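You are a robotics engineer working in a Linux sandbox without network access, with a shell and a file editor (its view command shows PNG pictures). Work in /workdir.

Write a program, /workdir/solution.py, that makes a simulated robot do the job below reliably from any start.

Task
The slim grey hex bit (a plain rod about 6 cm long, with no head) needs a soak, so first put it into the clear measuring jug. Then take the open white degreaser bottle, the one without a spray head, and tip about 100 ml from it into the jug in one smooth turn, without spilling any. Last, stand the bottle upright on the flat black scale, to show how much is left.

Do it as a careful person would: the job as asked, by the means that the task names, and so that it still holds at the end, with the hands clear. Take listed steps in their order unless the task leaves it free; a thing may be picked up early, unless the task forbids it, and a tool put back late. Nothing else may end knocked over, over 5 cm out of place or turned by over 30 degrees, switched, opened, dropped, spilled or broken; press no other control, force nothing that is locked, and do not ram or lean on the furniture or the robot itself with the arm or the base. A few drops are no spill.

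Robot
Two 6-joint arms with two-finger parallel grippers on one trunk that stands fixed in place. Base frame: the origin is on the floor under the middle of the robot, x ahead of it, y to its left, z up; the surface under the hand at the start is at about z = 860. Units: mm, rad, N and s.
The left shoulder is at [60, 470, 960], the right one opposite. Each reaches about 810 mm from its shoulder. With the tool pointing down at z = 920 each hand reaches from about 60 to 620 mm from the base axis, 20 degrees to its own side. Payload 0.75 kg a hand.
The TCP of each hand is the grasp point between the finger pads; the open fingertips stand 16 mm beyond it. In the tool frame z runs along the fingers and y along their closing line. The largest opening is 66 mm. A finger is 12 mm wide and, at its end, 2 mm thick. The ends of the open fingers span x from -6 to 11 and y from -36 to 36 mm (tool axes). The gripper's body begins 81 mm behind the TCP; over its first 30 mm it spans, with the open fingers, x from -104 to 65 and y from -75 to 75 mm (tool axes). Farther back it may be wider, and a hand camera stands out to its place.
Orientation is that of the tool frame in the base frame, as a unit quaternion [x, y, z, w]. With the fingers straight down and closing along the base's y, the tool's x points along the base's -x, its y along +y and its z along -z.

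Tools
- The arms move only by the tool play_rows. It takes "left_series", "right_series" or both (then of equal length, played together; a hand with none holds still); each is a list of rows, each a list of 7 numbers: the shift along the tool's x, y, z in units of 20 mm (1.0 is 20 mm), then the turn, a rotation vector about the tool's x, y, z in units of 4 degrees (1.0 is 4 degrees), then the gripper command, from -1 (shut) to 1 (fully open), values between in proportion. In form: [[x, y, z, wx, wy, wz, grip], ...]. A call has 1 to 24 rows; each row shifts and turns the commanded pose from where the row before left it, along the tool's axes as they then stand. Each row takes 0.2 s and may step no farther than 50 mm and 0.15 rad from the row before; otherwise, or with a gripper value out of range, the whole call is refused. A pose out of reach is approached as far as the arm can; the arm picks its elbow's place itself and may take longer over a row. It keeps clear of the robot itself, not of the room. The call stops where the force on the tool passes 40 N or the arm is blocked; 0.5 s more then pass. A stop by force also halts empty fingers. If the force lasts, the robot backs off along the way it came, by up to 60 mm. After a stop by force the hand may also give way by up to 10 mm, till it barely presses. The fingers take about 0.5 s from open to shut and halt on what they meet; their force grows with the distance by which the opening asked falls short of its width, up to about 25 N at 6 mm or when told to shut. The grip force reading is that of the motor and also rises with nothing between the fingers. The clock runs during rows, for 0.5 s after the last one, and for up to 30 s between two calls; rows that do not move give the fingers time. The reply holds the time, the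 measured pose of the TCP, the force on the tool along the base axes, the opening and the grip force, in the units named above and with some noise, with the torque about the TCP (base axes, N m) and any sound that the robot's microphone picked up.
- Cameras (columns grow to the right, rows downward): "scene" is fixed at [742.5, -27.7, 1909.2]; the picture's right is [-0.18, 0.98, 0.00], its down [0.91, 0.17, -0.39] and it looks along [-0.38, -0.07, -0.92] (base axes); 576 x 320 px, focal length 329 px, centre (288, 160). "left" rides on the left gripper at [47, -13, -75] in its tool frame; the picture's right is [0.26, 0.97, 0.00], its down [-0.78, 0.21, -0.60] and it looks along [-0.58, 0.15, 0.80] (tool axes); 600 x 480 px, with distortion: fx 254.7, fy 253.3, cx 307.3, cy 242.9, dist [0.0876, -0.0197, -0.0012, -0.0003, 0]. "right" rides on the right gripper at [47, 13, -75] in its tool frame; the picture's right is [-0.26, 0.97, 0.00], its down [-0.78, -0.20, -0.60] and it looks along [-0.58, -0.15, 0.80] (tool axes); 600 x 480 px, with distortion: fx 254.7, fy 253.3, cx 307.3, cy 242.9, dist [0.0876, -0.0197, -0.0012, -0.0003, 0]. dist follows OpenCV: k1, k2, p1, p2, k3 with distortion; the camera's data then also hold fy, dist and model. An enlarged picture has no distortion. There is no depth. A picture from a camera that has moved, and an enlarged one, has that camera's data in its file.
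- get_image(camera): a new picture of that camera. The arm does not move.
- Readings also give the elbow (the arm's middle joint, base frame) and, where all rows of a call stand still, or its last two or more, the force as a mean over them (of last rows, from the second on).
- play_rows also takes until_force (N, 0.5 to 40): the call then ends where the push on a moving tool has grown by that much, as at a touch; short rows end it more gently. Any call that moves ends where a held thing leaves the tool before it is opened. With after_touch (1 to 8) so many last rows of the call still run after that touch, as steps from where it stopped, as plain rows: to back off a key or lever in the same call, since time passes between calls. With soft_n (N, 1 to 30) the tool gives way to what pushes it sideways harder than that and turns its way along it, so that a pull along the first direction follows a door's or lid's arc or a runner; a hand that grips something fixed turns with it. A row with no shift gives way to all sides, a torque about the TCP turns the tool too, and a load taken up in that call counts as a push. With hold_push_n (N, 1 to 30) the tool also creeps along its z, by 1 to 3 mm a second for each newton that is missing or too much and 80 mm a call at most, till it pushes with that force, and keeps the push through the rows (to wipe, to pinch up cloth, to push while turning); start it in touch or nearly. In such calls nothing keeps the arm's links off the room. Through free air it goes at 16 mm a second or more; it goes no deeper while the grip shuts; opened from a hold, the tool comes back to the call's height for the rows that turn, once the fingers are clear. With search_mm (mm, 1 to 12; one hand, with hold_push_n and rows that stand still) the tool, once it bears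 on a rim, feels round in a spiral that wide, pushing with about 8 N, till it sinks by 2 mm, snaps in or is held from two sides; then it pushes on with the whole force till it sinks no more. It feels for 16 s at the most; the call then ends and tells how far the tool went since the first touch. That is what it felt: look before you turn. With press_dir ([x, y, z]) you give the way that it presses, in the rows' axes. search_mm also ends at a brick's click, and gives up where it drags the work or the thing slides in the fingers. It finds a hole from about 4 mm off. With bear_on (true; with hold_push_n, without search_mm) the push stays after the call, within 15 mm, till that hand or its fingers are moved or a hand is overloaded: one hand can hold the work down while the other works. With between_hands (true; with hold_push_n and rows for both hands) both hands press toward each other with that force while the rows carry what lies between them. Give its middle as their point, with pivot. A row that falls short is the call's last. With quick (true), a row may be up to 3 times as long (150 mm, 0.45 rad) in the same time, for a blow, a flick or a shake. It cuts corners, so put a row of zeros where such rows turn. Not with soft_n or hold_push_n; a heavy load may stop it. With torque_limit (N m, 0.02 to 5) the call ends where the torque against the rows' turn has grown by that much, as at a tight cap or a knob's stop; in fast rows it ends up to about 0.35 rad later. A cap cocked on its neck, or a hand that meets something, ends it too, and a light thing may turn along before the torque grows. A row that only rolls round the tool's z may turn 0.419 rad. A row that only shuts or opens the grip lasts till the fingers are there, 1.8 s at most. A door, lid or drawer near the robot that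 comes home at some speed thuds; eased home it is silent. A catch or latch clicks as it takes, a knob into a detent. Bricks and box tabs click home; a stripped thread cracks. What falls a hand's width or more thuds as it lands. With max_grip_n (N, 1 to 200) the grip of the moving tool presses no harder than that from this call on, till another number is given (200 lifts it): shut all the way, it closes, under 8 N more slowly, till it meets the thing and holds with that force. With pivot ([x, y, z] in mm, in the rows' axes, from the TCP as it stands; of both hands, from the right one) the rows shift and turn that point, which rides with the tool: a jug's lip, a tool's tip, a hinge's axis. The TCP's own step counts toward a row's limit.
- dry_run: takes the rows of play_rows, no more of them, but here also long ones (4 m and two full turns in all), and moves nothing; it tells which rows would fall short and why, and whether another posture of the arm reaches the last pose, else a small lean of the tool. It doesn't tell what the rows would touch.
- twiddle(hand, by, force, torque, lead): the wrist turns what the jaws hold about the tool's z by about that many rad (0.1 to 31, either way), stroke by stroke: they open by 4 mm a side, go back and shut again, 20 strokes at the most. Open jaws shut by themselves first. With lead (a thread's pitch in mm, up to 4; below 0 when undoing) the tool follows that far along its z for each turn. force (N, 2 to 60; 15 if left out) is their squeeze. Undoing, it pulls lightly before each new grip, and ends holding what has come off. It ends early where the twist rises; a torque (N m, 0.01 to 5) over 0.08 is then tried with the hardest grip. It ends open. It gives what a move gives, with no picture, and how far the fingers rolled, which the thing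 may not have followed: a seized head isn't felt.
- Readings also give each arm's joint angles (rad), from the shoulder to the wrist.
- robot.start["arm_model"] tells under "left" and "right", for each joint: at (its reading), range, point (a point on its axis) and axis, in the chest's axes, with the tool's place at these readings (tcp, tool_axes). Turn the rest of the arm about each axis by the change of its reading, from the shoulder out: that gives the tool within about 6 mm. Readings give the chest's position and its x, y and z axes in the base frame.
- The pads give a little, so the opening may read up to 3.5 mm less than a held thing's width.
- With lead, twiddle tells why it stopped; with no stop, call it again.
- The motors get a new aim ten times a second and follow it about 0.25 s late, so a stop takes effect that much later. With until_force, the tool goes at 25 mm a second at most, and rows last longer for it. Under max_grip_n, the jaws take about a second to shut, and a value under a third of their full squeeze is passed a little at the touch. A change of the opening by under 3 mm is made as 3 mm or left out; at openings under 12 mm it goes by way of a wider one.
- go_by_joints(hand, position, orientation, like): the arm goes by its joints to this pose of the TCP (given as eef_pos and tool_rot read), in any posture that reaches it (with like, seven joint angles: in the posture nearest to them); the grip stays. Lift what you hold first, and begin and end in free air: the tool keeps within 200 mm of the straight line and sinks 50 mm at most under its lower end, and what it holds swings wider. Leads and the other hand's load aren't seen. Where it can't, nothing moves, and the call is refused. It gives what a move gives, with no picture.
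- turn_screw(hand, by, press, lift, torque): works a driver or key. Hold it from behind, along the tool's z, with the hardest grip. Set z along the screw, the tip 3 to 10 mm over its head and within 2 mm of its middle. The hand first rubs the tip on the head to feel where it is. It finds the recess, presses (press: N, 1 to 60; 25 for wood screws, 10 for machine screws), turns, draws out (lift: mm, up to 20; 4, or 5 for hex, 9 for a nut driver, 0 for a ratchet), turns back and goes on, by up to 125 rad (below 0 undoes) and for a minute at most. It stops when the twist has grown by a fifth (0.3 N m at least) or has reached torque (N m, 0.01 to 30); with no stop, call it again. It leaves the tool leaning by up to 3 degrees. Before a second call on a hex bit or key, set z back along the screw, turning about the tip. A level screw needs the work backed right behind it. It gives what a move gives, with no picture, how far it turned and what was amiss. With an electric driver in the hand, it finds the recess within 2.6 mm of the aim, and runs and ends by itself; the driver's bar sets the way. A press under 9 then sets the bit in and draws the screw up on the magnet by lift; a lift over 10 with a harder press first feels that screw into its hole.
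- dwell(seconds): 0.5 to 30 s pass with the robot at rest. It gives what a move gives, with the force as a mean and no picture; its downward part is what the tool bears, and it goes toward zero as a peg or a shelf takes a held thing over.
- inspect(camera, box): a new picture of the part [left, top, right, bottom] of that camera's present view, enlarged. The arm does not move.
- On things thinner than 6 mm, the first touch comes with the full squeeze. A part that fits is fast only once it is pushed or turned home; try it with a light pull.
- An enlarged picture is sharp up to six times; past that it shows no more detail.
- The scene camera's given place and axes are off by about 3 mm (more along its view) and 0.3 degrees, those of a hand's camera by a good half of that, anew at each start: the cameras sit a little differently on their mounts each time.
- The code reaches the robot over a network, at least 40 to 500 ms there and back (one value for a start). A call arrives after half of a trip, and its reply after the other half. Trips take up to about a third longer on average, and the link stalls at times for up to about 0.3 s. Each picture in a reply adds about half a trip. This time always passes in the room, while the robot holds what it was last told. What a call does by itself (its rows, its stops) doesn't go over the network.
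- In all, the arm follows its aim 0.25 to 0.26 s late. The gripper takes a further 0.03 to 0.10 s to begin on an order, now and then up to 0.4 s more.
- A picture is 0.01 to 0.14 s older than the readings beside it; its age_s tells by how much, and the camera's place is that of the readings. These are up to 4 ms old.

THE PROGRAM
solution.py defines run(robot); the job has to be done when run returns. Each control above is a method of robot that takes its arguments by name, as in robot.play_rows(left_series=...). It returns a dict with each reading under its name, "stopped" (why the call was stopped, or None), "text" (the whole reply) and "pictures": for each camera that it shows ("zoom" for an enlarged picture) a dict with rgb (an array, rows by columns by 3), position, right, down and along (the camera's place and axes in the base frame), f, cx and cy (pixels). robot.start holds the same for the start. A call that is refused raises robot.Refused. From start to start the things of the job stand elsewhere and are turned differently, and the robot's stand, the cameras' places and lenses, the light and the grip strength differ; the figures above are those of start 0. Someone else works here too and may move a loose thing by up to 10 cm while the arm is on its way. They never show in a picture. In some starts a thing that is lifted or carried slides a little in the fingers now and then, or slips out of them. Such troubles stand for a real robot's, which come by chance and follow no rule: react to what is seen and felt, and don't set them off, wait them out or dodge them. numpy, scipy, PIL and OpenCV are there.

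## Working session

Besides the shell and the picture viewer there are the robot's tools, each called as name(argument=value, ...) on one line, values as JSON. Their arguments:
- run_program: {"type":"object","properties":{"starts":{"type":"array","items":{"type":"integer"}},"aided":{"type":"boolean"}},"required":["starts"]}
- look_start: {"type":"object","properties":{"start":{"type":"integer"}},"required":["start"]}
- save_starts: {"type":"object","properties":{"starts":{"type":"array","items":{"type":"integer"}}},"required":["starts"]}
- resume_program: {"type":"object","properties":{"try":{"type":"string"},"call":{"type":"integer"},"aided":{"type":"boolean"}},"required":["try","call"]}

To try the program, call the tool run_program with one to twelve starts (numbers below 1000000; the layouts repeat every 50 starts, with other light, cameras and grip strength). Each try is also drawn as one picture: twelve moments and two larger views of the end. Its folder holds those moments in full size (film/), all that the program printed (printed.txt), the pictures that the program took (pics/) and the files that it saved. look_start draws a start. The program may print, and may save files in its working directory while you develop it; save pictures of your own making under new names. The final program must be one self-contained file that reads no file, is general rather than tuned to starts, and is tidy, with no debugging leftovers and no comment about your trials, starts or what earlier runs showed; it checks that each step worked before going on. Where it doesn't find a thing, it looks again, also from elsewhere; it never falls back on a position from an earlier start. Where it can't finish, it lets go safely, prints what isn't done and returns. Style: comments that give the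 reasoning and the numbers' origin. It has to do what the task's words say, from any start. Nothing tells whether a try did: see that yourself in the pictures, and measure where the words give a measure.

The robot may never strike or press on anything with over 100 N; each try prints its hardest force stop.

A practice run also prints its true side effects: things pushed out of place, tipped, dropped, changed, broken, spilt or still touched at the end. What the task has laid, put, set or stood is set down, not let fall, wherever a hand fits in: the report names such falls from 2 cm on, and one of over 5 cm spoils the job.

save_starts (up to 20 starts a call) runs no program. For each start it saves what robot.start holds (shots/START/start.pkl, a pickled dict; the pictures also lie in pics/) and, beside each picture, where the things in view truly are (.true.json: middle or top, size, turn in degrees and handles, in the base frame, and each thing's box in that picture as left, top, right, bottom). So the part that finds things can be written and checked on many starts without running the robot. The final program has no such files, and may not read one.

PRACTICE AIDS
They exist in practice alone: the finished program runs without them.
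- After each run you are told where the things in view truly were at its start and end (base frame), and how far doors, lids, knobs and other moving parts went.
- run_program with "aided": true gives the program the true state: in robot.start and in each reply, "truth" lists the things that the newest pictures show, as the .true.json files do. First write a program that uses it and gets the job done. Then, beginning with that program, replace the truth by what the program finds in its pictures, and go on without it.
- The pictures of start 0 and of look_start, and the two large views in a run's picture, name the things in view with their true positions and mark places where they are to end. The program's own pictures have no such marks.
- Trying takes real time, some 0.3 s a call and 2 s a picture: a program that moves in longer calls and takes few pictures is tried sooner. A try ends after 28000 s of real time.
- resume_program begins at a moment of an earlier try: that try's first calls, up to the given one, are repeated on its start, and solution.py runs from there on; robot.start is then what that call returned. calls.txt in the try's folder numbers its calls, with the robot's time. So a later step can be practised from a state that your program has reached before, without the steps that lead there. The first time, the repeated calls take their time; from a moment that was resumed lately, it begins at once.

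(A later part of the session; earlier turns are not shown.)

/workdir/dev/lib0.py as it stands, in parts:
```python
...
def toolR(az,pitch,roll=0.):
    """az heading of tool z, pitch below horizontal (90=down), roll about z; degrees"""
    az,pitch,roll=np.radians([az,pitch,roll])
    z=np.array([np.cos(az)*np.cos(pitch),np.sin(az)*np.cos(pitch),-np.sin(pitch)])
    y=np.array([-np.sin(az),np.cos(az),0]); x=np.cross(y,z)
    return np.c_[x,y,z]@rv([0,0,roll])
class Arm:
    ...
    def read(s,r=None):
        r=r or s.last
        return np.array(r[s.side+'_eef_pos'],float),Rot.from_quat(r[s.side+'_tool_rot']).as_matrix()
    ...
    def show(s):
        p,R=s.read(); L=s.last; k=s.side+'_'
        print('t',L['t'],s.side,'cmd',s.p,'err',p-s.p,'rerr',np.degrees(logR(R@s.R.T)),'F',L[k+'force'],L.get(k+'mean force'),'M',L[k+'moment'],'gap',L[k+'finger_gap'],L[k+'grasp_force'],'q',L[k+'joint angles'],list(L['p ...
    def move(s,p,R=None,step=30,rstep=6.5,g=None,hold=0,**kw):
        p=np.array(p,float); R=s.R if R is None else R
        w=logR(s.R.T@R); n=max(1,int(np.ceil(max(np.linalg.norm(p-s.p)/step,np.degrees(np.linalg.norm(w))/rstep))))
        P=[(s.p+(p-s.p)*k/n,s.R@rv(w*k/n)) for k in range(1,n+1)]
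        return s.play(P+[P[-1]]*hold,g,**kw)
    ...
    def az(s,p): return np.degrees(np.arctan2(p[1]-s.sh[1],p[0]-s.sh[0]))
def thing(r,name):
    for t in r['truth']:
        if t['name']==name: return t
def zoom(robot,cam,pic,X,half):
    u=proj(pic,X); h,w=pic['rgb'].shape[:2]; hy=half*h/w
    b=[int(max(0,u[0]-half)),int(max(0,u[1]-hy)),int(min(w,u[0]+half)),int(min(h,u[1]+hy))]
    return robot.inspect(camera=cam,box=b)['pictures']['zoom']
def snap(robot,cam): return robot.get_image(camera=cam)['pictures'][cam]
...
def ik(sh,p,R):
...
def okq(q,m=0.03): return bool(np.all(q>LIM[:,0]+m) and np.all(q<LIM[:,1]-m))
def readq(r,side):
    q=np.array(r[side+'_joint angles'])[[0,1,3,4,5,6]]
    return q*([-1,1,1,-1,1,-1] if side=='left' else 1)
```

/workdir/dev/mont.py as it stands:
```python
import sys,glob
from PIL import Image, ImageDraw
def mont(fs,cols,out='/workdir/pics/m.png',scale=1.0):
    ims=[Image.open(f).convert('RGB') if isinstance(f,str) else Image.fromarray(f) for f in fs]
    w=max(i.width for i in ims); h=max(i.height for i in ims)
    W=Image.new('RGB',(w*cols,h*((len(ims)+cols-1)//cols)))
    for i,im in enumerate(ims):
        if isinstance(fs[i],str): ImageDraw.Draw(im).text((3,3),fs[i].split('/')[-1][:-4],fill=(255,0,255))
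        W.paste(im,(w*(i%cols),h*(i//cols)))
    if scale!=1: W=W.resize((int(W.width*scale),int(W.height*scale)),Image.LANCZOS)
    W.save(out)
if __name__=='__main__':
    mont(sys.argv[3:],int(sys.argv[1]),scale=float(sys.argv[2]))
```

run_program(starts=[1], aided=true)

```text
start 1: the program ran to its end; ended at 32 s after 30 calls; force stops 1, the hardest at 40 N; side effects: none; picture: runs/005_start1/film.png
truly, at the start (base frame, mm): long hex bit middle [356.0, -50.0, 865.0], turned -90.0 degrees; jug top [352.0, 129.0, 864.0], turned -35.0 degrees; degreaser bottle middle [384.0, -130.0, 954.0], turned 57.0 degrees; measuring jug middle [364.0, 121.0, 932.0], turned -35.0 degrees; kitchen scale pan top [638.0, 50.0, 878.0], turned -90.0 degrees; stem bolt middle [599.0, 433.0, 905.0], turned to 0.0 degrees (shut -720.0, open 760.0); paint brush middle [555.0, -560.0, 868.0], turned -86.0 degrees; handlebar stem middle [586.0, 494.0, 880.0], turned -78.0 degrees; brake lever middle [538.0, 323.0, 868.0], turned -165.0 degrees; grease tin middle [585.0, -360.0, 871.0], turned -90.0 degrees; brake lever arm middle [524.0, 257.0, 867.0], turned to -0.0 degrees (shut 0.0, open 32.0); sponge middle [350.0, 800.0, 876.0]; rag drawer middle [441.0, -510.0, 734.0], slid to 0.0 (shut 0.0, open 340.0)
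truly, at the end (base frame, mm): long hex bit middle [356.0, -50.0, 865.0], turned -90.0 degrees; jug top [352.0, 129.0, 864.0], turned -35.0 degrees; degreaser bottle middle [384.0, -130.0, 954.0], turned 57.0 degrees; measuring jug middle [364.0, 121.0, 932.0], turned -35.0 degrees; kitchen scale pan top [638.0, 50.0, 878.0], turned -90.0 degrees; cleaning brush middle [595.0, -140.0, 877.0], turned -5.0 degrees; kitchen scale tare button middle [534.0, -5.0, 879.0], slid to -0.0 (shut 0.0, open 2.0); sanding block middle [600.0, -240.0, 875.0], turned 0.0 degrees; grease tin middle [585.0, -360.0, 871.0], turned -90.0 degrees; stem bolt middle [599.0, 433.0, 905.0], turned to 0.0 degrees (shut -720.0, open 760.0); handlebar stem middle [586.0, 494.0, 880.0], turned -78.0 degrees; brake lever middle [538.0, 323.0, 868.0], turned -165.0 degrees; tube drawer middle [441.0, 30.0, 734.0], slid to 0.0 (shut 0.0, open 340.0); nut middle [695.0, -245.0, 864.0], turned 10.0 degrees; kitchen scale middle [620.0, 50.0, 869.0], turned -90.0 degrees; brake lever arm middle [524.0, 257.0, 867.0], turned to -0.0 degrees (shut 0.0, open 32.0)
truly, parts that move: stem bolt turns from -720 (shut) to 760 (open) degrees: 0 at the start, 0 to 0 on the way, 0 at the end; brake lever arm turns from 0 (shut) to 32 (open) degrees: -0 at the start, -0 to -0 on the way, -0 at the end; rag drawer slides from 0 (shut) to 340 (open) mm: 0 at the start, 0 to 0 on the way, 0 at the end; tube drawer slides from 0 (shut) to 340 (open) mm: 0 at the start, 0 to 0 on the way, 0 at the end; kitchen scale tare button slides from 0 (shut) to 2 (open) mm: -0 at the start, -0 to -0 on the way, -0 at the end
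24] rerr [ 0.07 -0.8  -6.85] F [1.2, 2.1, 5.7] [1.69, 2.0, 6.53] M [-0.25, 0.35, -0.02] gap 66.1 0.1 q [0.724, 0.485, 0.0, 0.778, -0.007, 1.92, 0.031] []
t 8.3 right cmd [ 423.08 -107.83 1050.64] err [ -8.88 -52.77  14.56] rerr [ 1.92 -2.5  -6.96] F [13.0, 11.8, 27.4] [12.89, 11.17, 26.46] M [0.13, 0.45, -0.12] gap 65.8 0.1 q [0.721, 0.414, 0.0, 0.976, -0.005, 1.751, 0.031] []
STOPPED stopped in row 3 (right hand): the force on the tool passed its limit at 40 N (the readings are from after the stop); the commanded pose is now the measured one
t 10.7 right cmd [ 423.08 -107.83 1030.64] err [ -9.88 -53.77  35.76] rerr [ 3.24 -3.56 -7.22] F [-12.8, -11.3, -9.2] None M [0.39, -0.28, 0.01] gap 66.1 0.1 q [0.719, 0.382, 0.0, 1.023, -0.002, 1.707, 0.033] []
t 13.1 right cmd [ 423.08 -107.83 1020.64] err [ -8.48 -52.37  43.96] rerr [ 3.77 -4.21 -7.22] F [11.7, 8.7, 19.6] [10.54, 9.1, 17.69] M [-0.06, 0.49, 0.0] gap 65.8 0.1 q [0.719, 0.375, 0.0, 1.038, -0.002, 1.682, 0.033] []
t 15.6 right cmd [ 415.84 -100.93 1020.64] err [ -5.84 -54.37  44.76] rerr [ 3.81 -4.32 -7.58] F [8.4, 4.6, 14.6] [8.75, 4.46, 15.49] M [0.04, 0.5, 0.01] gap 65.8 0.0 q [0.735, 0.372, 0.0, 1.04, -0.005, 1.681, 0.058] []
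t 18.1 right cmd [ 408.6   -94.03 1020.64] err [ -5.7  -53.77  45.86] rerr [ 4.   -4.48 -7.58] F [-2.5, -6.6, 7.0] [-1.33, -3.78, 8.17] M [0.18, 0.26, -0.01] gap 65.8 0.0 q [0.757, 0.37, 0.0, 1.04, -0.005, 1.681, 0.079] []
t 20.5 right cmd [ 408.6   -94.03 1110.64] err [-12.8  -54.87  37.26] rerr [ 3.38 -3.88 -7.22] F [-14.5, -13.9, -13.9] None M [0.27, -0.16, -0.03] gap 66.1 0.2 q [0.764, 0.527, 0.0, 0.489, -0.005, 2.089, 0.079] []
t 22.6 right cmd [ 315.01 -202.39 1138.  ] err [-25.31 -44.31  22.7 ] rerr [ 2.83 -3.35 -7.4 ] F [6.2, 4.0, 8.6] None M [-0.2, 0.32, 0.03] gap 66.1 0.0 q [0.822, -0.471, 0.0, 1.801, -0.087, 1.216, 0.145] []
t 25.8 right cmd [ 328.81 -187.91 1068.  ] err [-21.31 -41.19  29.2 ] rerr [ 3.9  -3.54 -6.74] F [-1.0, 1.6, 6.9] None M [-0.14, 0.28, 0.0] gap 66.1 0.1 q [0.881, -0.524, 0.0, 2.7, -2.85, 0.721, 2.908] []
t 27.2 right cmd [ 328.81 -187.91 1038.  ] err [-17.81 -39.79  30.  ] rerr [ 3.69 -3.89 -6.91] F [-1.1, 1.1, 9.5] [-1.3, 0.92, 8.33] M [-0.29, 0.41, 0.0] gap 66.1 0.0 q [0.874, -0.403, 0.0, 2.749, -2.901, 0.885, 2.969] []
t 29.9 right cmd [ 356.41 -158.96 1038.  ] err [-17.51 -45.14  28.  ] rerr [ 3.07 -3.45 -6.99] F [-8.7, -6.3, 3.0] [-7.61, -6.49, 3.39] M [-0.31, 0.38, -0.02] gap 66.1 0.0 q [0.84, -0.267, 0.0, 2.637, -2.944, 0.89, 3.002] []
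```

```bash
cd /workdir; head -3 runs/005_start1/printed.txt;  ls runs/005_start1/pics/*png; python3 dev/mont.py 4 0.75 $(ls runs/005_start1/pics/*png | tail -n +4 | head -6)  $(ls runs/005_start1/pics/*png | tail -6)
```

```text
t 2.9 right cmd [ 395.49 -136.79 1170.64] err [-13.49 -49.81  -4.94] rerr [-0.08 -0.74 -7.1 ] F [-16.0, -15.1, -17.4] None M [0.33, -0.3, 0.06] gap 66.1 0.1 q [0.724, 0.454, 0.0, 0.545, -0.007, 2.187, 0.033] []
t 5.4 right cmd [ 423.08 -107.83 1090.64] err [ -9.88 -51.77  -2.24] rerr [ 0.07 -0.8  -6.85] F [1.2, 2.1, 5.7] [1.69, 2.0, 6.53] M [-0.25, 0.35, -0.02] gap 66.1 0.1 q [0.724, 0.485, 0.0, 0.778, -0.007, 1.92, 0.031] []
t 8.3 right cmd [ 423.08 -107.83 1050.64] err [ -8.88 -52.77  14.56] rerr [ 1.92 -2.5  -6.96] F [13.0, 11.8, 27.4] [12.89, 11.17, 26.46] M [0.13, 0.45, -0.12] gap 65.8 0.1 q [0.721, 0.414, 0.0, 0.976, -0.005, 1.751, 0.031] []
runs/005_start1/pics/000_left.png
runs/005_start1/pics/000_right.png
runs/005_start1/pics/000_scene.png
runs/005_start1/pics/004_right.png
runs/005_start1/pics/005_zoom.png
runs/005_start1/pics/007_right.png
runs/005_start1/pics/008_zoom.png
runs/005_start1/pics/011_right.png
runs/005_start1/pics/012_zoom.png
runs/005_start1/pics/014_right.png
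runs/005_start1/pics/015_zoom.png
runs/005_start1/pics/017_right.png
runs/005_start1/pics/019_zoom.png
runs/005_start1/pics/021_right.png
runs/005_start1/pics/022_zoom.png
runs/005_start1/pics/028_right.png
runs/005_start1/pics/029_zoom.png
runs/005_start1/pics/032_right.png
runs/005_start1/pics/033_zoom.png
runs/005_start1/pics/034_scene.png
runs/005_start1/pics/035_zoom.png
```

View /workdir/pics/m.png

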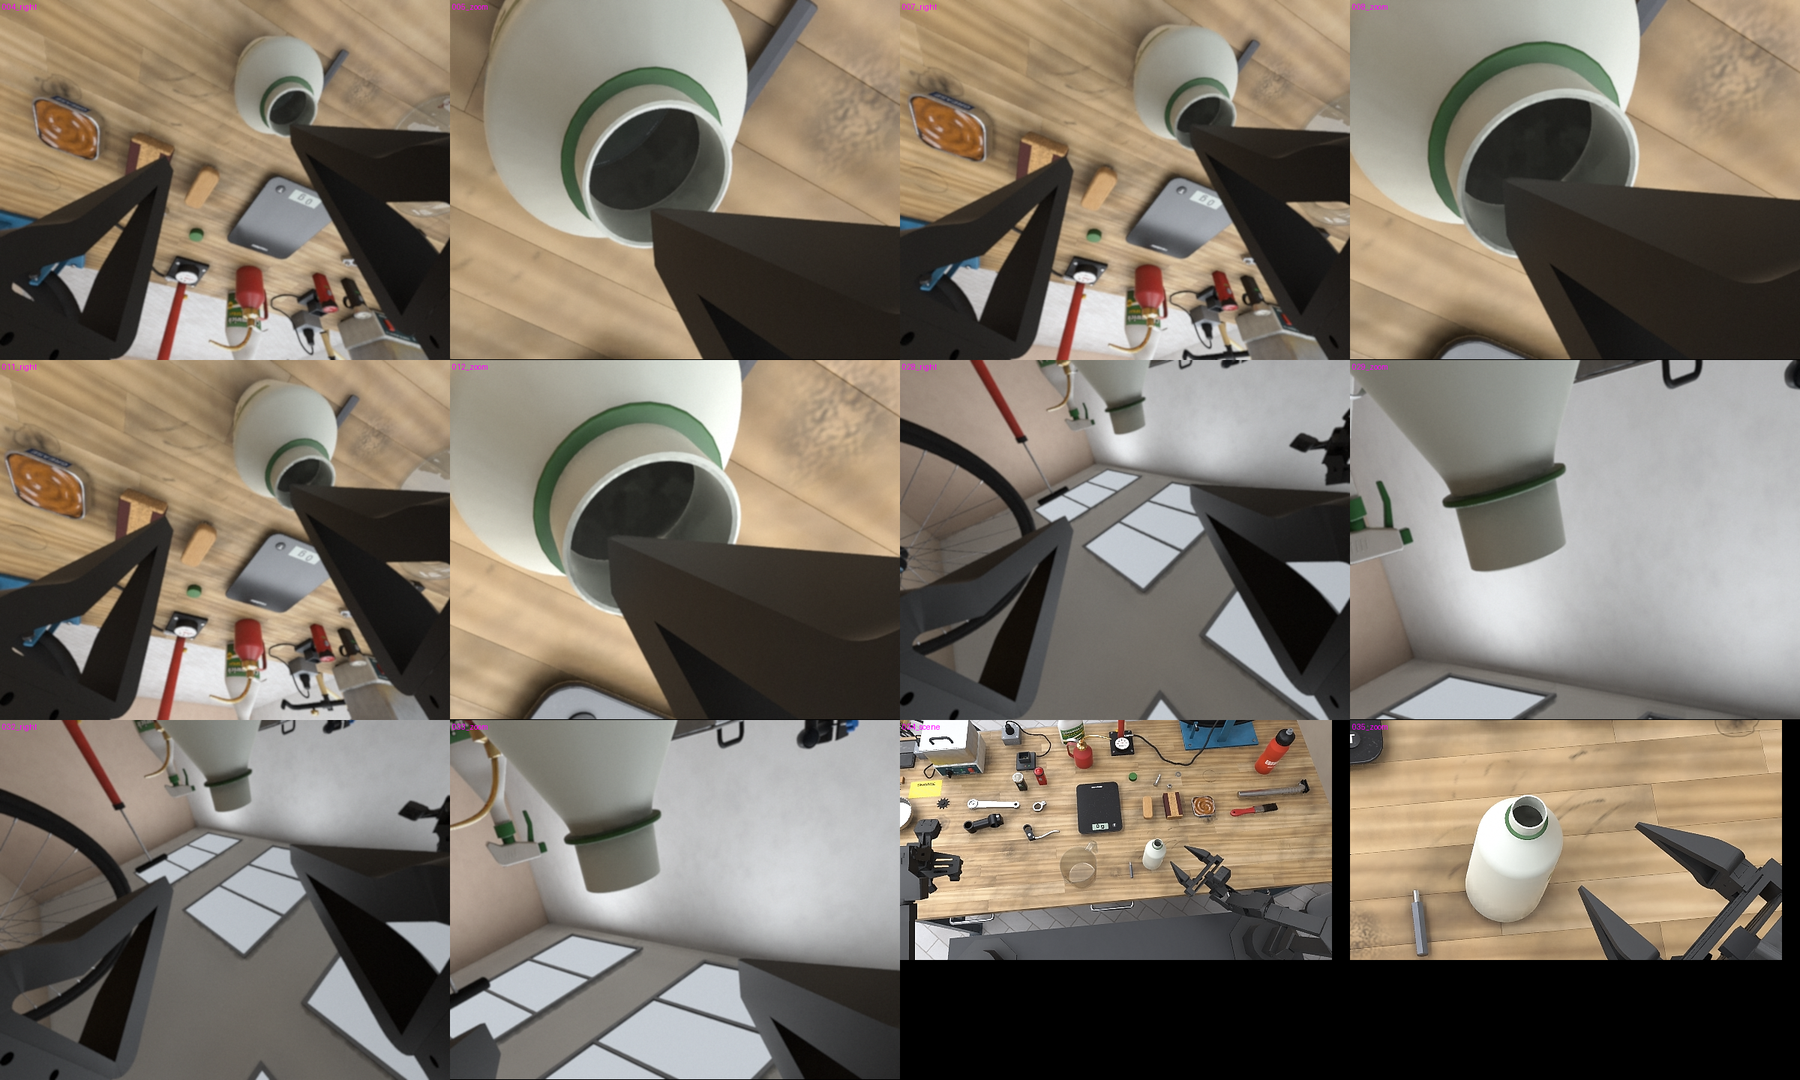

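```bash
cd /workdir; python3 -c "
import sys; sys.path.insert(0,'dev')
from mont import mont
import numpy as np, cv2
from PIL import Image
L=[]
for f in ['005_start1/pics/005_zoom','005_start1/pics/008_zoom','004_start1/pics/008_zoom','004_start1/pics/022_zoom']:
    a=np.array(Image.open('runs/'+f+'.png').convert('RGB')).astype(float)
    L.append(np.clip((a-15)*3.5,0,255).astype(np.uint8))
mont(L,2,scale=1.2)
"
```

```text
(no output)
```

View /workdir/pics/m.png

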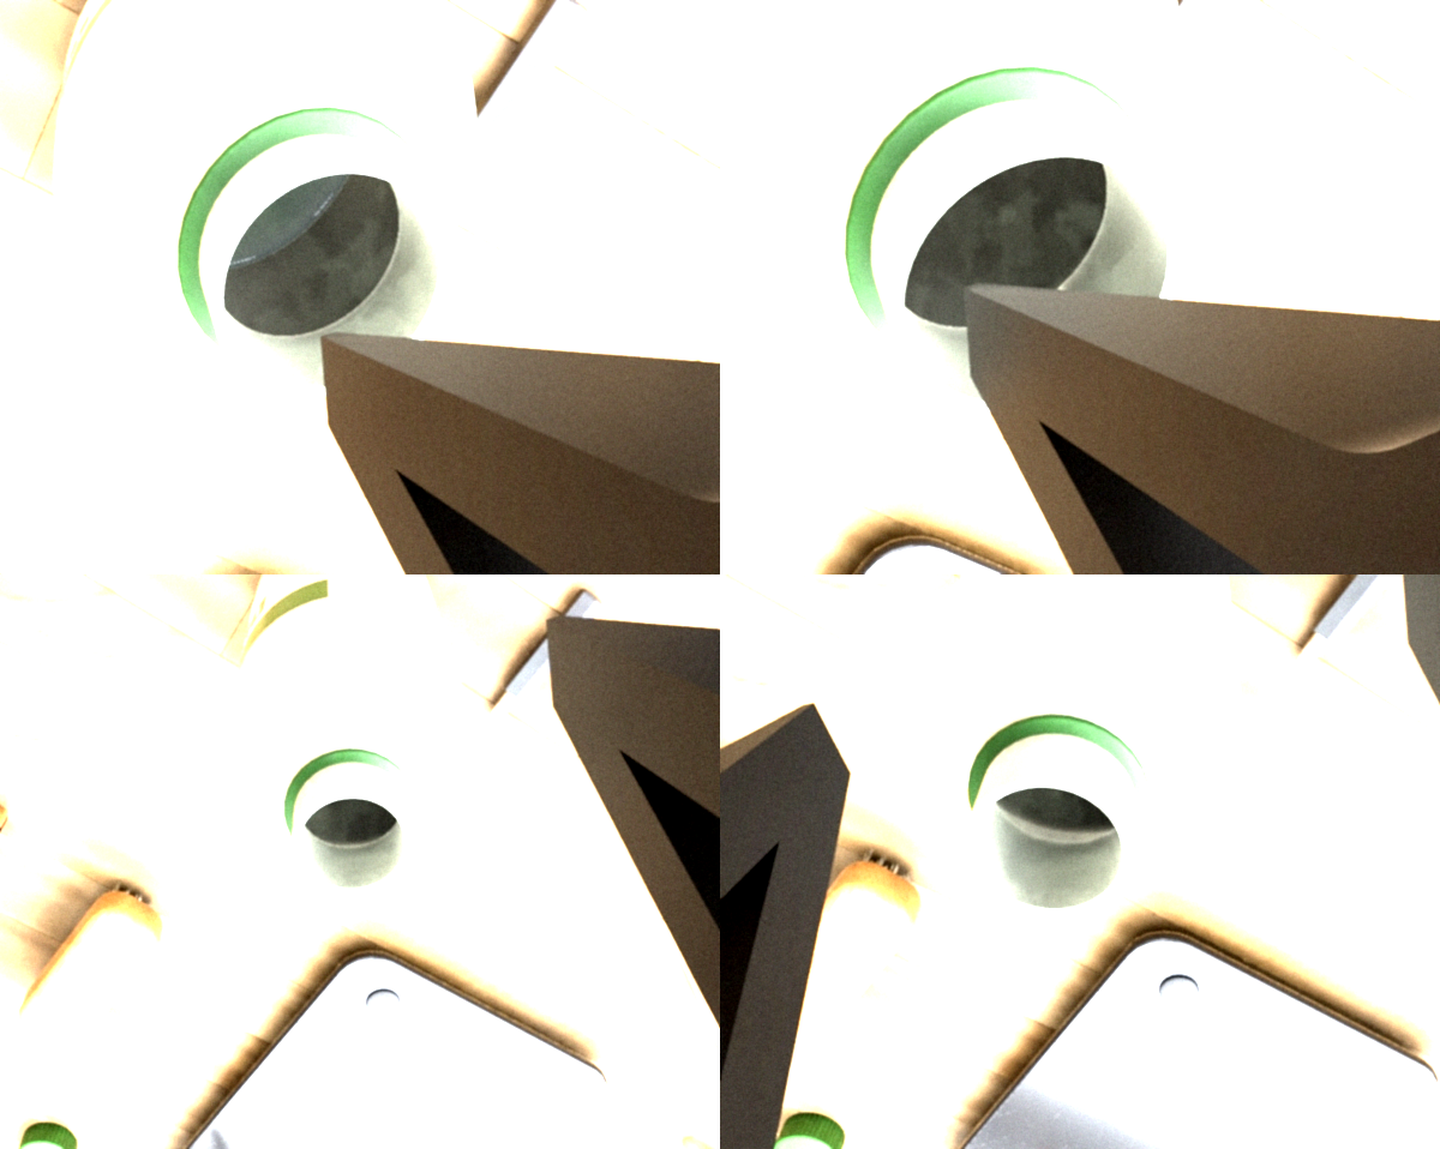

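```bash
cd /workdir/dev; cat >> lib0.py <<'E'
def q7(q,side):
    q=np.array(q)*([-1,1,1,-1,1,-1] if side=='left' else 1); return [float(x) for x in (q[0],q[1],0,*q[2:])]
def near(sh,p,R,q):
    S=ik(sh,p,R)
    if not S: return None
    S=[s+2*np.pi*np.round((q-s)/(2*np.pi)) for s in S]
    return min(S,key=lambda s:np.abs(s-q).sum())
class Arm(Arm):
    def go(s,p,R,branch=None):
        p=np.array(p,float); q=readq(s.last,s.side); S=[x for x in ik(s.sh,p,R) if okq(x)]
        if branch is not None: S=[x for x in S if np.sign(x[4])==branch]
        assert S,('unreachable',p,ik(s.sh,p,R))
        t=min(S,key=lambda x:np.abs(x-q).sum())
        s.last=s.r.go_by_joints(hand=s.side,position=[float(x) for x in p],orientation=[float(x) for x in Rot.from_matrix(R).as_quat()],like=q7(t,s.side))
        s.p,s.R=p,R
        if s.last['stopped']: print('STOPPED',s.last['stopped'])
        print('go',t); s.show(); return s.last
    def play(s,poses,g=None,**kw):
        q=readq(s.last,s.side)
        for p,R in poses:
            q=near(s.sh,np.array(p,float),R,q); assert q is not None and okq(q,0.01),('path',p,q)
        r=super().play(poses,g,**kw)
        if r['stopped'] and 'measured one' in r['stopped']: s.p,s.R=s.read()
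        return r
E
cat > t.py <<'E'
exec(open('lib0.py').read())
sh=np.array([60,-470,960.])
for r in(420,470,600,700,760):
  for d in(-25,25):
    p=sh+[r*np.cos(.8),r*np.sin(.8),80]
    print(r,d,[np.degrees(x).round() for x in ik(sh,p,toolR(np.degrees(.8)+d,0,180))])
E
python3 t.py
```

```text
420 -25 [array([  65.,   -2.,  139., -127.,   61.,  -33.]), array([ 65.,  -2., 139.,  53., -61., 147.])]
420 25 [array([ 26.,  -2., 139., 127.,  61.,  33.]), array([  26.,   -2.,  139.,  -53.,  -61., -147.])]
470 -25 [array([  62.,    6.,  129., -129.,   58.,  -33.]), array([ 62.,   6., 129.,  51., -58., 147.])]
470 25 [array([ 30.,   6., 129., 129.,  58.,  33.]), array([  30.,    6.,  129.,  -51.,  -58., -147.])]
600 -25 [array([  57.,   24.,  100., -127.,   48.,  -41.]), array([ 57.,  24., 100.,  53., -48., 139.])]
600 25 [array([ 34.,  24., 100., 127.,  48.,  41.]), array([  34.,   24.,  100.,  -53.,  -48., -139.])]
700 -25 [array([  55.,   42.,   69., -117.,   39.,  -57.]), array([ 55.,  42.,  69.,  63., -39., 123.])]
700 25 [array([ 37.,  42.,  69., 117.,  39.,  57.]), array([  37.,   42.,   69.,  -63.,  -39., -123.])]
760 -25 [array([ 54.,  58.,  37., -98.,  34., -80.]), array([ 54.,  58.,  37.,  82., -34., 100.])]
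760 25 [array([38., 58., 37., 98., 34., 80.]), array([  38.,   58.,   37.,  -82.,  -34., -100.])]
```

```bash
cd /workdir/dev; cat > e1.py <<'E'
def run(robot):
    B=np.array(thing(robot.start,'degreaser bottle')['centre']); top=np.array([B[0],B[1],1048.])
    S=np.array(thing(robot.start,'kitchen scale pan')['top'])
    a=Arm(robot,'right'); az=a.az(B)-20; u=np.array([np.cos(np.radians(az)),np.sin(np.radians(az)),0]); v=np.array([-u[1],u[0],0]); Z=np.array([0,0,1.])
    cam=np.array([47,13,-75.])
    R=toolR(az,25,180)
    a.go(top+[0,0,170]-R@cam-40*u,R)
    for h,off in[(130,0),(130,-40*u),(130,40*u),(130,40*v),(130,-40*v)]:
        a.move(top+[0,0,h]+off-R@cam,R,step=15,hold=2)
        p=snap(robot,'right'); zoom(robot,'right',p,top,70)
    R=toolR(az,0,180)
    a.move(top-80*u+60*Z,R)
    for d,h in[(110,-100),(110,-50),(80,-10),(35,-10)]:
        a.move(top-d*u+h*Z,R,hold=2)
        p=snap(robot,'right'); zoom(robot,'right',p,top-[0,0,30],150)
    p=snap(robot,'scene'); zoom(robot,'scene',p,a.p,48)
E
cat lib0.py e1.py > ../solution.py
```

```text
(no output)
```

run_program(starts=[1], aided=true)

```text
start 1: the program ran to its end; ended at 33 s after 31 calls; force stops 0; side effects: none; picture: runs/006_start1/film.png
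truly, at the start (base frame, mm): long hex bit middle [356.0, -50.0, 865.0], turned -90.0 degrees; jug top [352.0, 129.0, 864.0], turned -35.0 degrees; degreaser bottle middle [384.0, -130.0, 954.0], turned 57.0 degrees; measuring jug middle [364.0, 121.0, 932.0], turned -35.0 degrees; kitchen scale pan top [638.0, 50.0, 878.0], turned -90.0 degrees; stem bolt middle [599.0, 433.0, 905.0], turned to 0.0 degrees (shut -720.0, open 760.0); paint brush middle [555.0, -560.0, 868.0], turned -86.0 degrees; handlebar stem middle [586.0, 494.0, 880.0], turned -78.0 degrees; brake lever middle [538.0, 323.0, 868.0], turned -165.0 degrees; grease tin middle [585.0, -360.0, 871.0], turned -90.0 degrees; brake lever arm middle [524.0, 257.0, 867.0], turned to -0.0 degrees (shut 0.0, open 32.0); sponge middle [350.0, 800.0, 876.0]; rag drawer middle [441.0, -510.0, 734.0], slid to 0.0 (shut 0.0, open 340.0)
truly, at the end (base frame, mm): long hex bit middle [356.0, -50.0, 865.0], turned -90.0 degrees; jug top [352.0, 129.0, 864.0], turned -35.0 degrees; degreaser bottle middle [384.0, -130.0, 954.0], turned 57.0 degrees; measuring jug middle [364.0, 121.0, 932.0], turned -35.0 degrees; kitchen scale pan top [638.0, 50.0, 878.0], turned -90.0 degrees; cleaning brush middle [595.0, -140.0, 877.0], turned -5.0 degrees; sanding block middle [600.0, -240.0, 875.0], turned 0.0 degrees; tube drawer middle [441.0, 30.0, 734.0], slid to 0.0 (shut 0.0, open 340.0); grease tin middle [585.0, -360.0, 871.0], turned -90.0 degrees; kitchen scale middle [620.0, 50.0, 869.0], turned -90.0 degrees; brake lever screw middle [523.0, 319.0, 881.0], turned to 0.0 degrees (shut -720.0, open 760.0); stem bolt middle [599.0, 433.0, 905.0], turned to 0.0 degrees (shut -720.0, open 760.0); handlebar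 stem middle [586.0, 494.0, 880.0], turned -78.0 degrees; brake lever middle [538.0, 323.0, 868.0], turned -165.0 degrees; nut middle [695.0, -245.0, 864.0], turned 10.0 degrees; bolt middle [725.0, -200.0, 869.0], turned -30.0 degrees
truly, parts that move: stem bolt turns from -720 (shut) to 760 (open) degrees: 0 at the start, 0 to 0 on the way, 0 at the end; brake lever arm turns from 0 (shut) to 32 (open) degrees: -0 at the start, -0 to -0 on the way, -0 at the end; rag drawer slides from 0 (shut) to 340 (open) mm: 0 at the start, 0 to 0 on the way, 0 at the end; tube drawer slides from 0 (shut) to 340 (open) mm: 0 at the start, 0 to 0 on the way, 0 at the end; kitchen scale tare button slides from 0 (shut) to 2 (open) mm: -0 at the start, -0 to -0 on the way, -0 at the end; brake lever screw turns from -720 (shut) to 760 (open) degrees: 0 at the start, 0 to 0 on the way, 0 at the end
go [ 1.04 -0.13  1.82 -0.99  0.63 -1.99]
t 2.4 right cmd [ 385.49 -114.75 1143.71] err [ 1.51 -1.55 -2.41] rerr [ 0.2  0.8 -0.5] F [0.1, 0.7, 5.8] None M [-0.17, 0.2, -0.34] gap 66.1 0.1 q [1.028, -0.122, 0.0, 1.817, -0.97, 0.634, -1.995] []
t 4.4 right cmd [ 421.32  -96.98 1103.71] err [-2.02 -2.52 -7.81] rerr [-0.85  0.82 -0.2 ] F [-7.7, -8.6, -2.3] [-6.45, -7.53, -0.56] M [-0.17, 0.04, -0.4] gap 66.1 0.1 q [0.976, 0.01, 0.0, 1.817, -1.1, 0.527, -1.864] []
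t 7.3 right cmd [ 385.49 -114.75 1103.71] err [  3.11   3.55 -14.81] rerr [-1.48  1.19  0.01] F [8.9, 11.4, 1.1] [8.93, 10.84, 0.85] M [0.23, 0.09, 0.38] gap 66.1 0.1 q [1.031, -0.066, 0.0, 1.923, -1.148, 0.564, -1.792] []
t 10.8 right cmd [ 457.16  -79.2  1103.71] err [-1.66 -3.6  -9.01] rerr [-0.94  0.79 -0.26] F [-8.6, -10.1, -2.5] [-8.82, -9.22, -2.45] M [-0.28, -0.01, -0.39] gap 66.1 0.1 q [0.923, 0.122, 0.0, 1.677, -1.026, 0.497, -1.963] []
t 13.9 right cmd [ 403.55  -61.14 1103.71] err [  1.65   2.24 -18.11] rerr [-1.76  1.23 -0.  ] F [9.2, 13.4, 0.1] [8.82, 12.83, 0.55] M [0.28, 0.07, 0.36] gap 66.1 0.1 q [1.065, 0.106, 0.0, 1.721, -1.114, 0.609, -1.824] []
t 17.3 right cmd [ 439.1  -132.81 1103.71] err [  1.5    4.61 -17.81] rerr [-1.62  1.48 -0.31] F [7.4, 12.8, 0.4] [7.68, 12.56, 0.27] M [-0.29, 0.02, -0.38] gap 66.1 0.0 q [0.876, -0.01, 0.0, 1.866, -1.061, 0.438, -1.936] []
t 20.2 right cmd [ 312.33 -165.55 1108.  ] err [  1.77   3.85 -11.6 ] rerr [-1.36  1.18  0.04] F [5.0, 12.0, -1.2] None M [-0.07, 0.31, 0.21] gap 66.1 0.0 q [1.241, -0.262, 0.0, 2.407, -2.047, 0.913, -0.857] []
t 22.2 right cmd [ 285.45 -178.88  948.  ] err [0.85 1.18 2.3 ] rerr [-0.09  0.39 -0.21] F [2.3, 3.3, 6.8] None M [-0.21, 0.4, 0.01] gap 66.1 0.1 q [1.344, 0.223, 0.0, 2.632, -2.234, 1.384, -0.225] []
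t 24.9 right cmd [ 285.45 -178.88  998.  ] err [ 0.05  1.68 -7.9 ] rerr [-1.76  0.42  0.12] F [-0.6, -1.2, -11.9] [-0.98, -1.2, -10.65] M [0.21, -0.43, -0.11] gap 66.1 0.1 q [1.346, 0.026, 0.0, 2.623, -2.189, 1.248, -0.421] []
t 27.7 right cmd [ 312.33 -165.55 1038.  ] err [  0.67  -0.35 -10.7 ] rerr [-1.62  0.87  0.02] F [-2.4, 1.9, -10.9] [-2.15, 0.42, -10.05] M [0.22, -0.26, -0.34] gap 66.1 0.1 q [1.241, -0.077, 0.0, 2.525, -2.215, 1.077, -0.557] []
t 30.4 right cmd [ 352.64 -145.55 1038.  ] err [-0.14 -2.75 -2.1 ] rerr [-0.68  0.42 -0.14] F [-6.4, -8.5, 1.0] [-5.82, -8.35, 1.19] M [0.2, -0.28, -0.27] gap 66.1 0.0 q [1.117, -0.007, 0.0, 2.41, -2.328, 1.002, -0.518] []
```

```bash
cd /workdir; python3 dev/mont.py 5 0.64 $(ls runs/006_start1/pics/*png | tail -n +4)
```

```text
(no output)
```

View /workdir/pics/m.png

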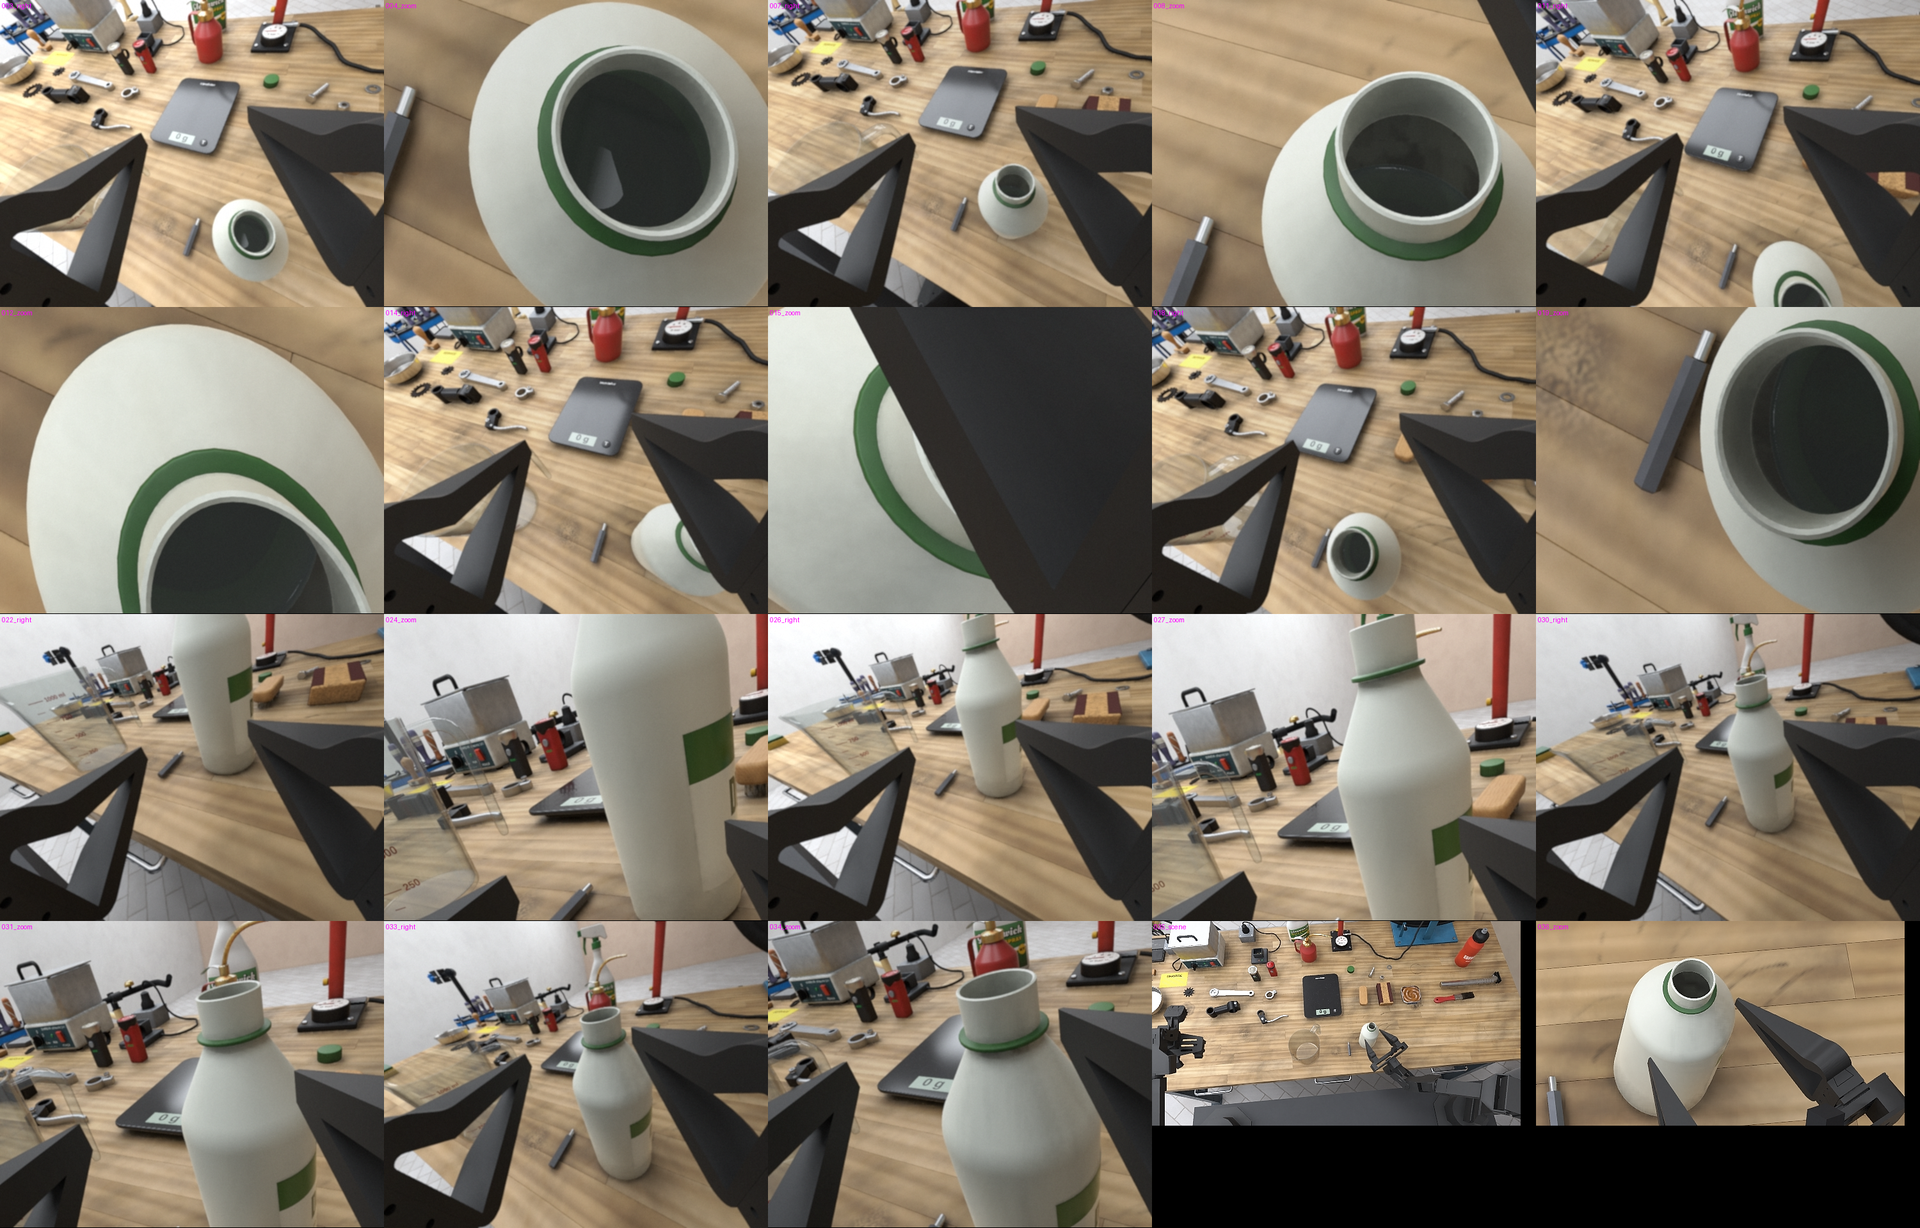

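```bash
cd /workdir; cat > dev/grid.py <<'E'
import sys,cv2,numpy as np
from PIL import Image
def grid(f,box=None,sc=3,step=20,gain=1):
    a=np.array(Image.open(f).convert('RGB')) if isinstance(f,str) else f
    if box is None: box=(0,0,a.shape[1],a.shape[0])
    x0,y0,x1,y1=box; a=np.clip(a[y0:y1,x0:x1]*float(gain),0,255).astype(np.uint8)
    a=cv2.resize(a,None,fx=sc,fy=sc,interpolation=cv2.INTER_CUBIC)
    for x in range((x0//step+1)*step,x1,step):
        X=int((x-x0+.5)*sc); cv2.line(a,(X,0),(X,8),(255,0,255),1); cv2.putText(a,str(x),(X-10,20),0,.35,(255,0,255),1)
        for y in range((y0//step+1)*step,y1,step): cv2.circle(a,(X,int((y-y0+.5)*sc)),1,(255,0,255),-1)
    for y in range((y0//step+1)*step,y1,step):
        Y=int((y-y0+.5)*sc); cv2.putText(a,str(y),(0,Y+4),0,.35,(255,0,255),1)
    return a
E
python3 -c "
import sys; sys.path.insert(0,'dev')
from mont import mont; from grid import grid
mont([grid('runs/006_start1/pics/027_zoom.png',(260,0,540,300),3),grid('runs/006_start1/pics/034_zoom.png',(250,50,530,350),3)],2)
"; cat runs/006_start1/pics/027_zoom.json
```

```text
{"position": [224.4, -220.7, 1039.2], "right": [0.4291, -0.8728, -0.2325], "down": [-0.6308, -0.1053, -0.7688], "along": [0.6465, 0.4766, -0.5957], "f": 523.9, "cx": 319.4, "cy": 473.7, "age_s": 0.035}
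```

View /workdir/pics/m.png

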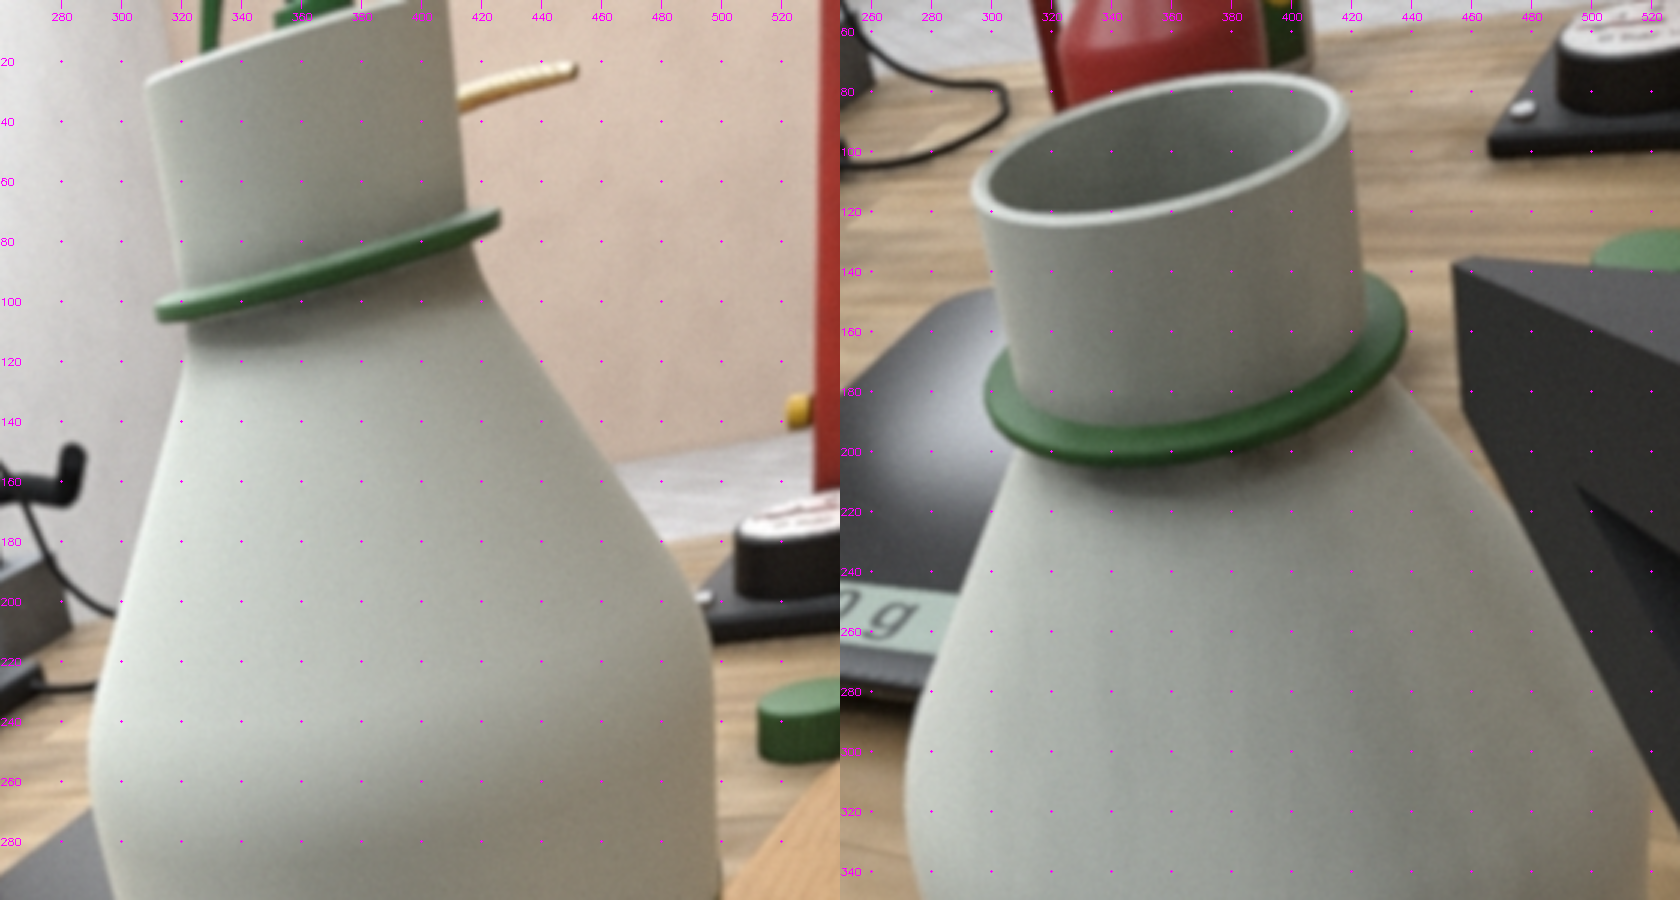

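```bash
cd /workdir; cat > dev/prof.py <<'E'
exec(open('dev/lib0.py').read())
import sys; sys.path.insert(0,'dev')
from mont import mont; from grid import grid
from scipy.optimize import least_squares
def load(f):
    d=json.load(open(f+'.json')); d={k:(np.array(v) if isinstance(v,list) else v) for k,v in d.items()}
    d['rgb']=np.array(Image.open(f+'.png').convert('RGB')); return d
def rays(p,uv):
    uv=np.array(uv,float).reshape(-1,2)
    if 'dist' in p:
        K=np.array([[p['f'],0,p['cx']],[0,p['fy'],p['cy']],[0,0,1.]]); xy=cv2.undistortPoints(uv[:,None],K,p['dist'])[:,0]
    else: xy=(uv-[p['cx'],p['cy']])/p['f']
    d=xy[:,:1]*p['right']+xy[:,1:]*p['down']+p['along']; return d/np.linalg.norm(d,axis=1)[:,None]
if __name__=='__main__':
  D='runs/006_start1/pics/'
  mont([grid(D+'027_zoom.png',(270,220,550,480),3),grid(D+'026_right.png',(280,0,420,300),3,10),grid(D+'024_zoom.png',(260,0,600,480),2)],3)
E
python3 dev/prof.py
```

```text
(no output)
```

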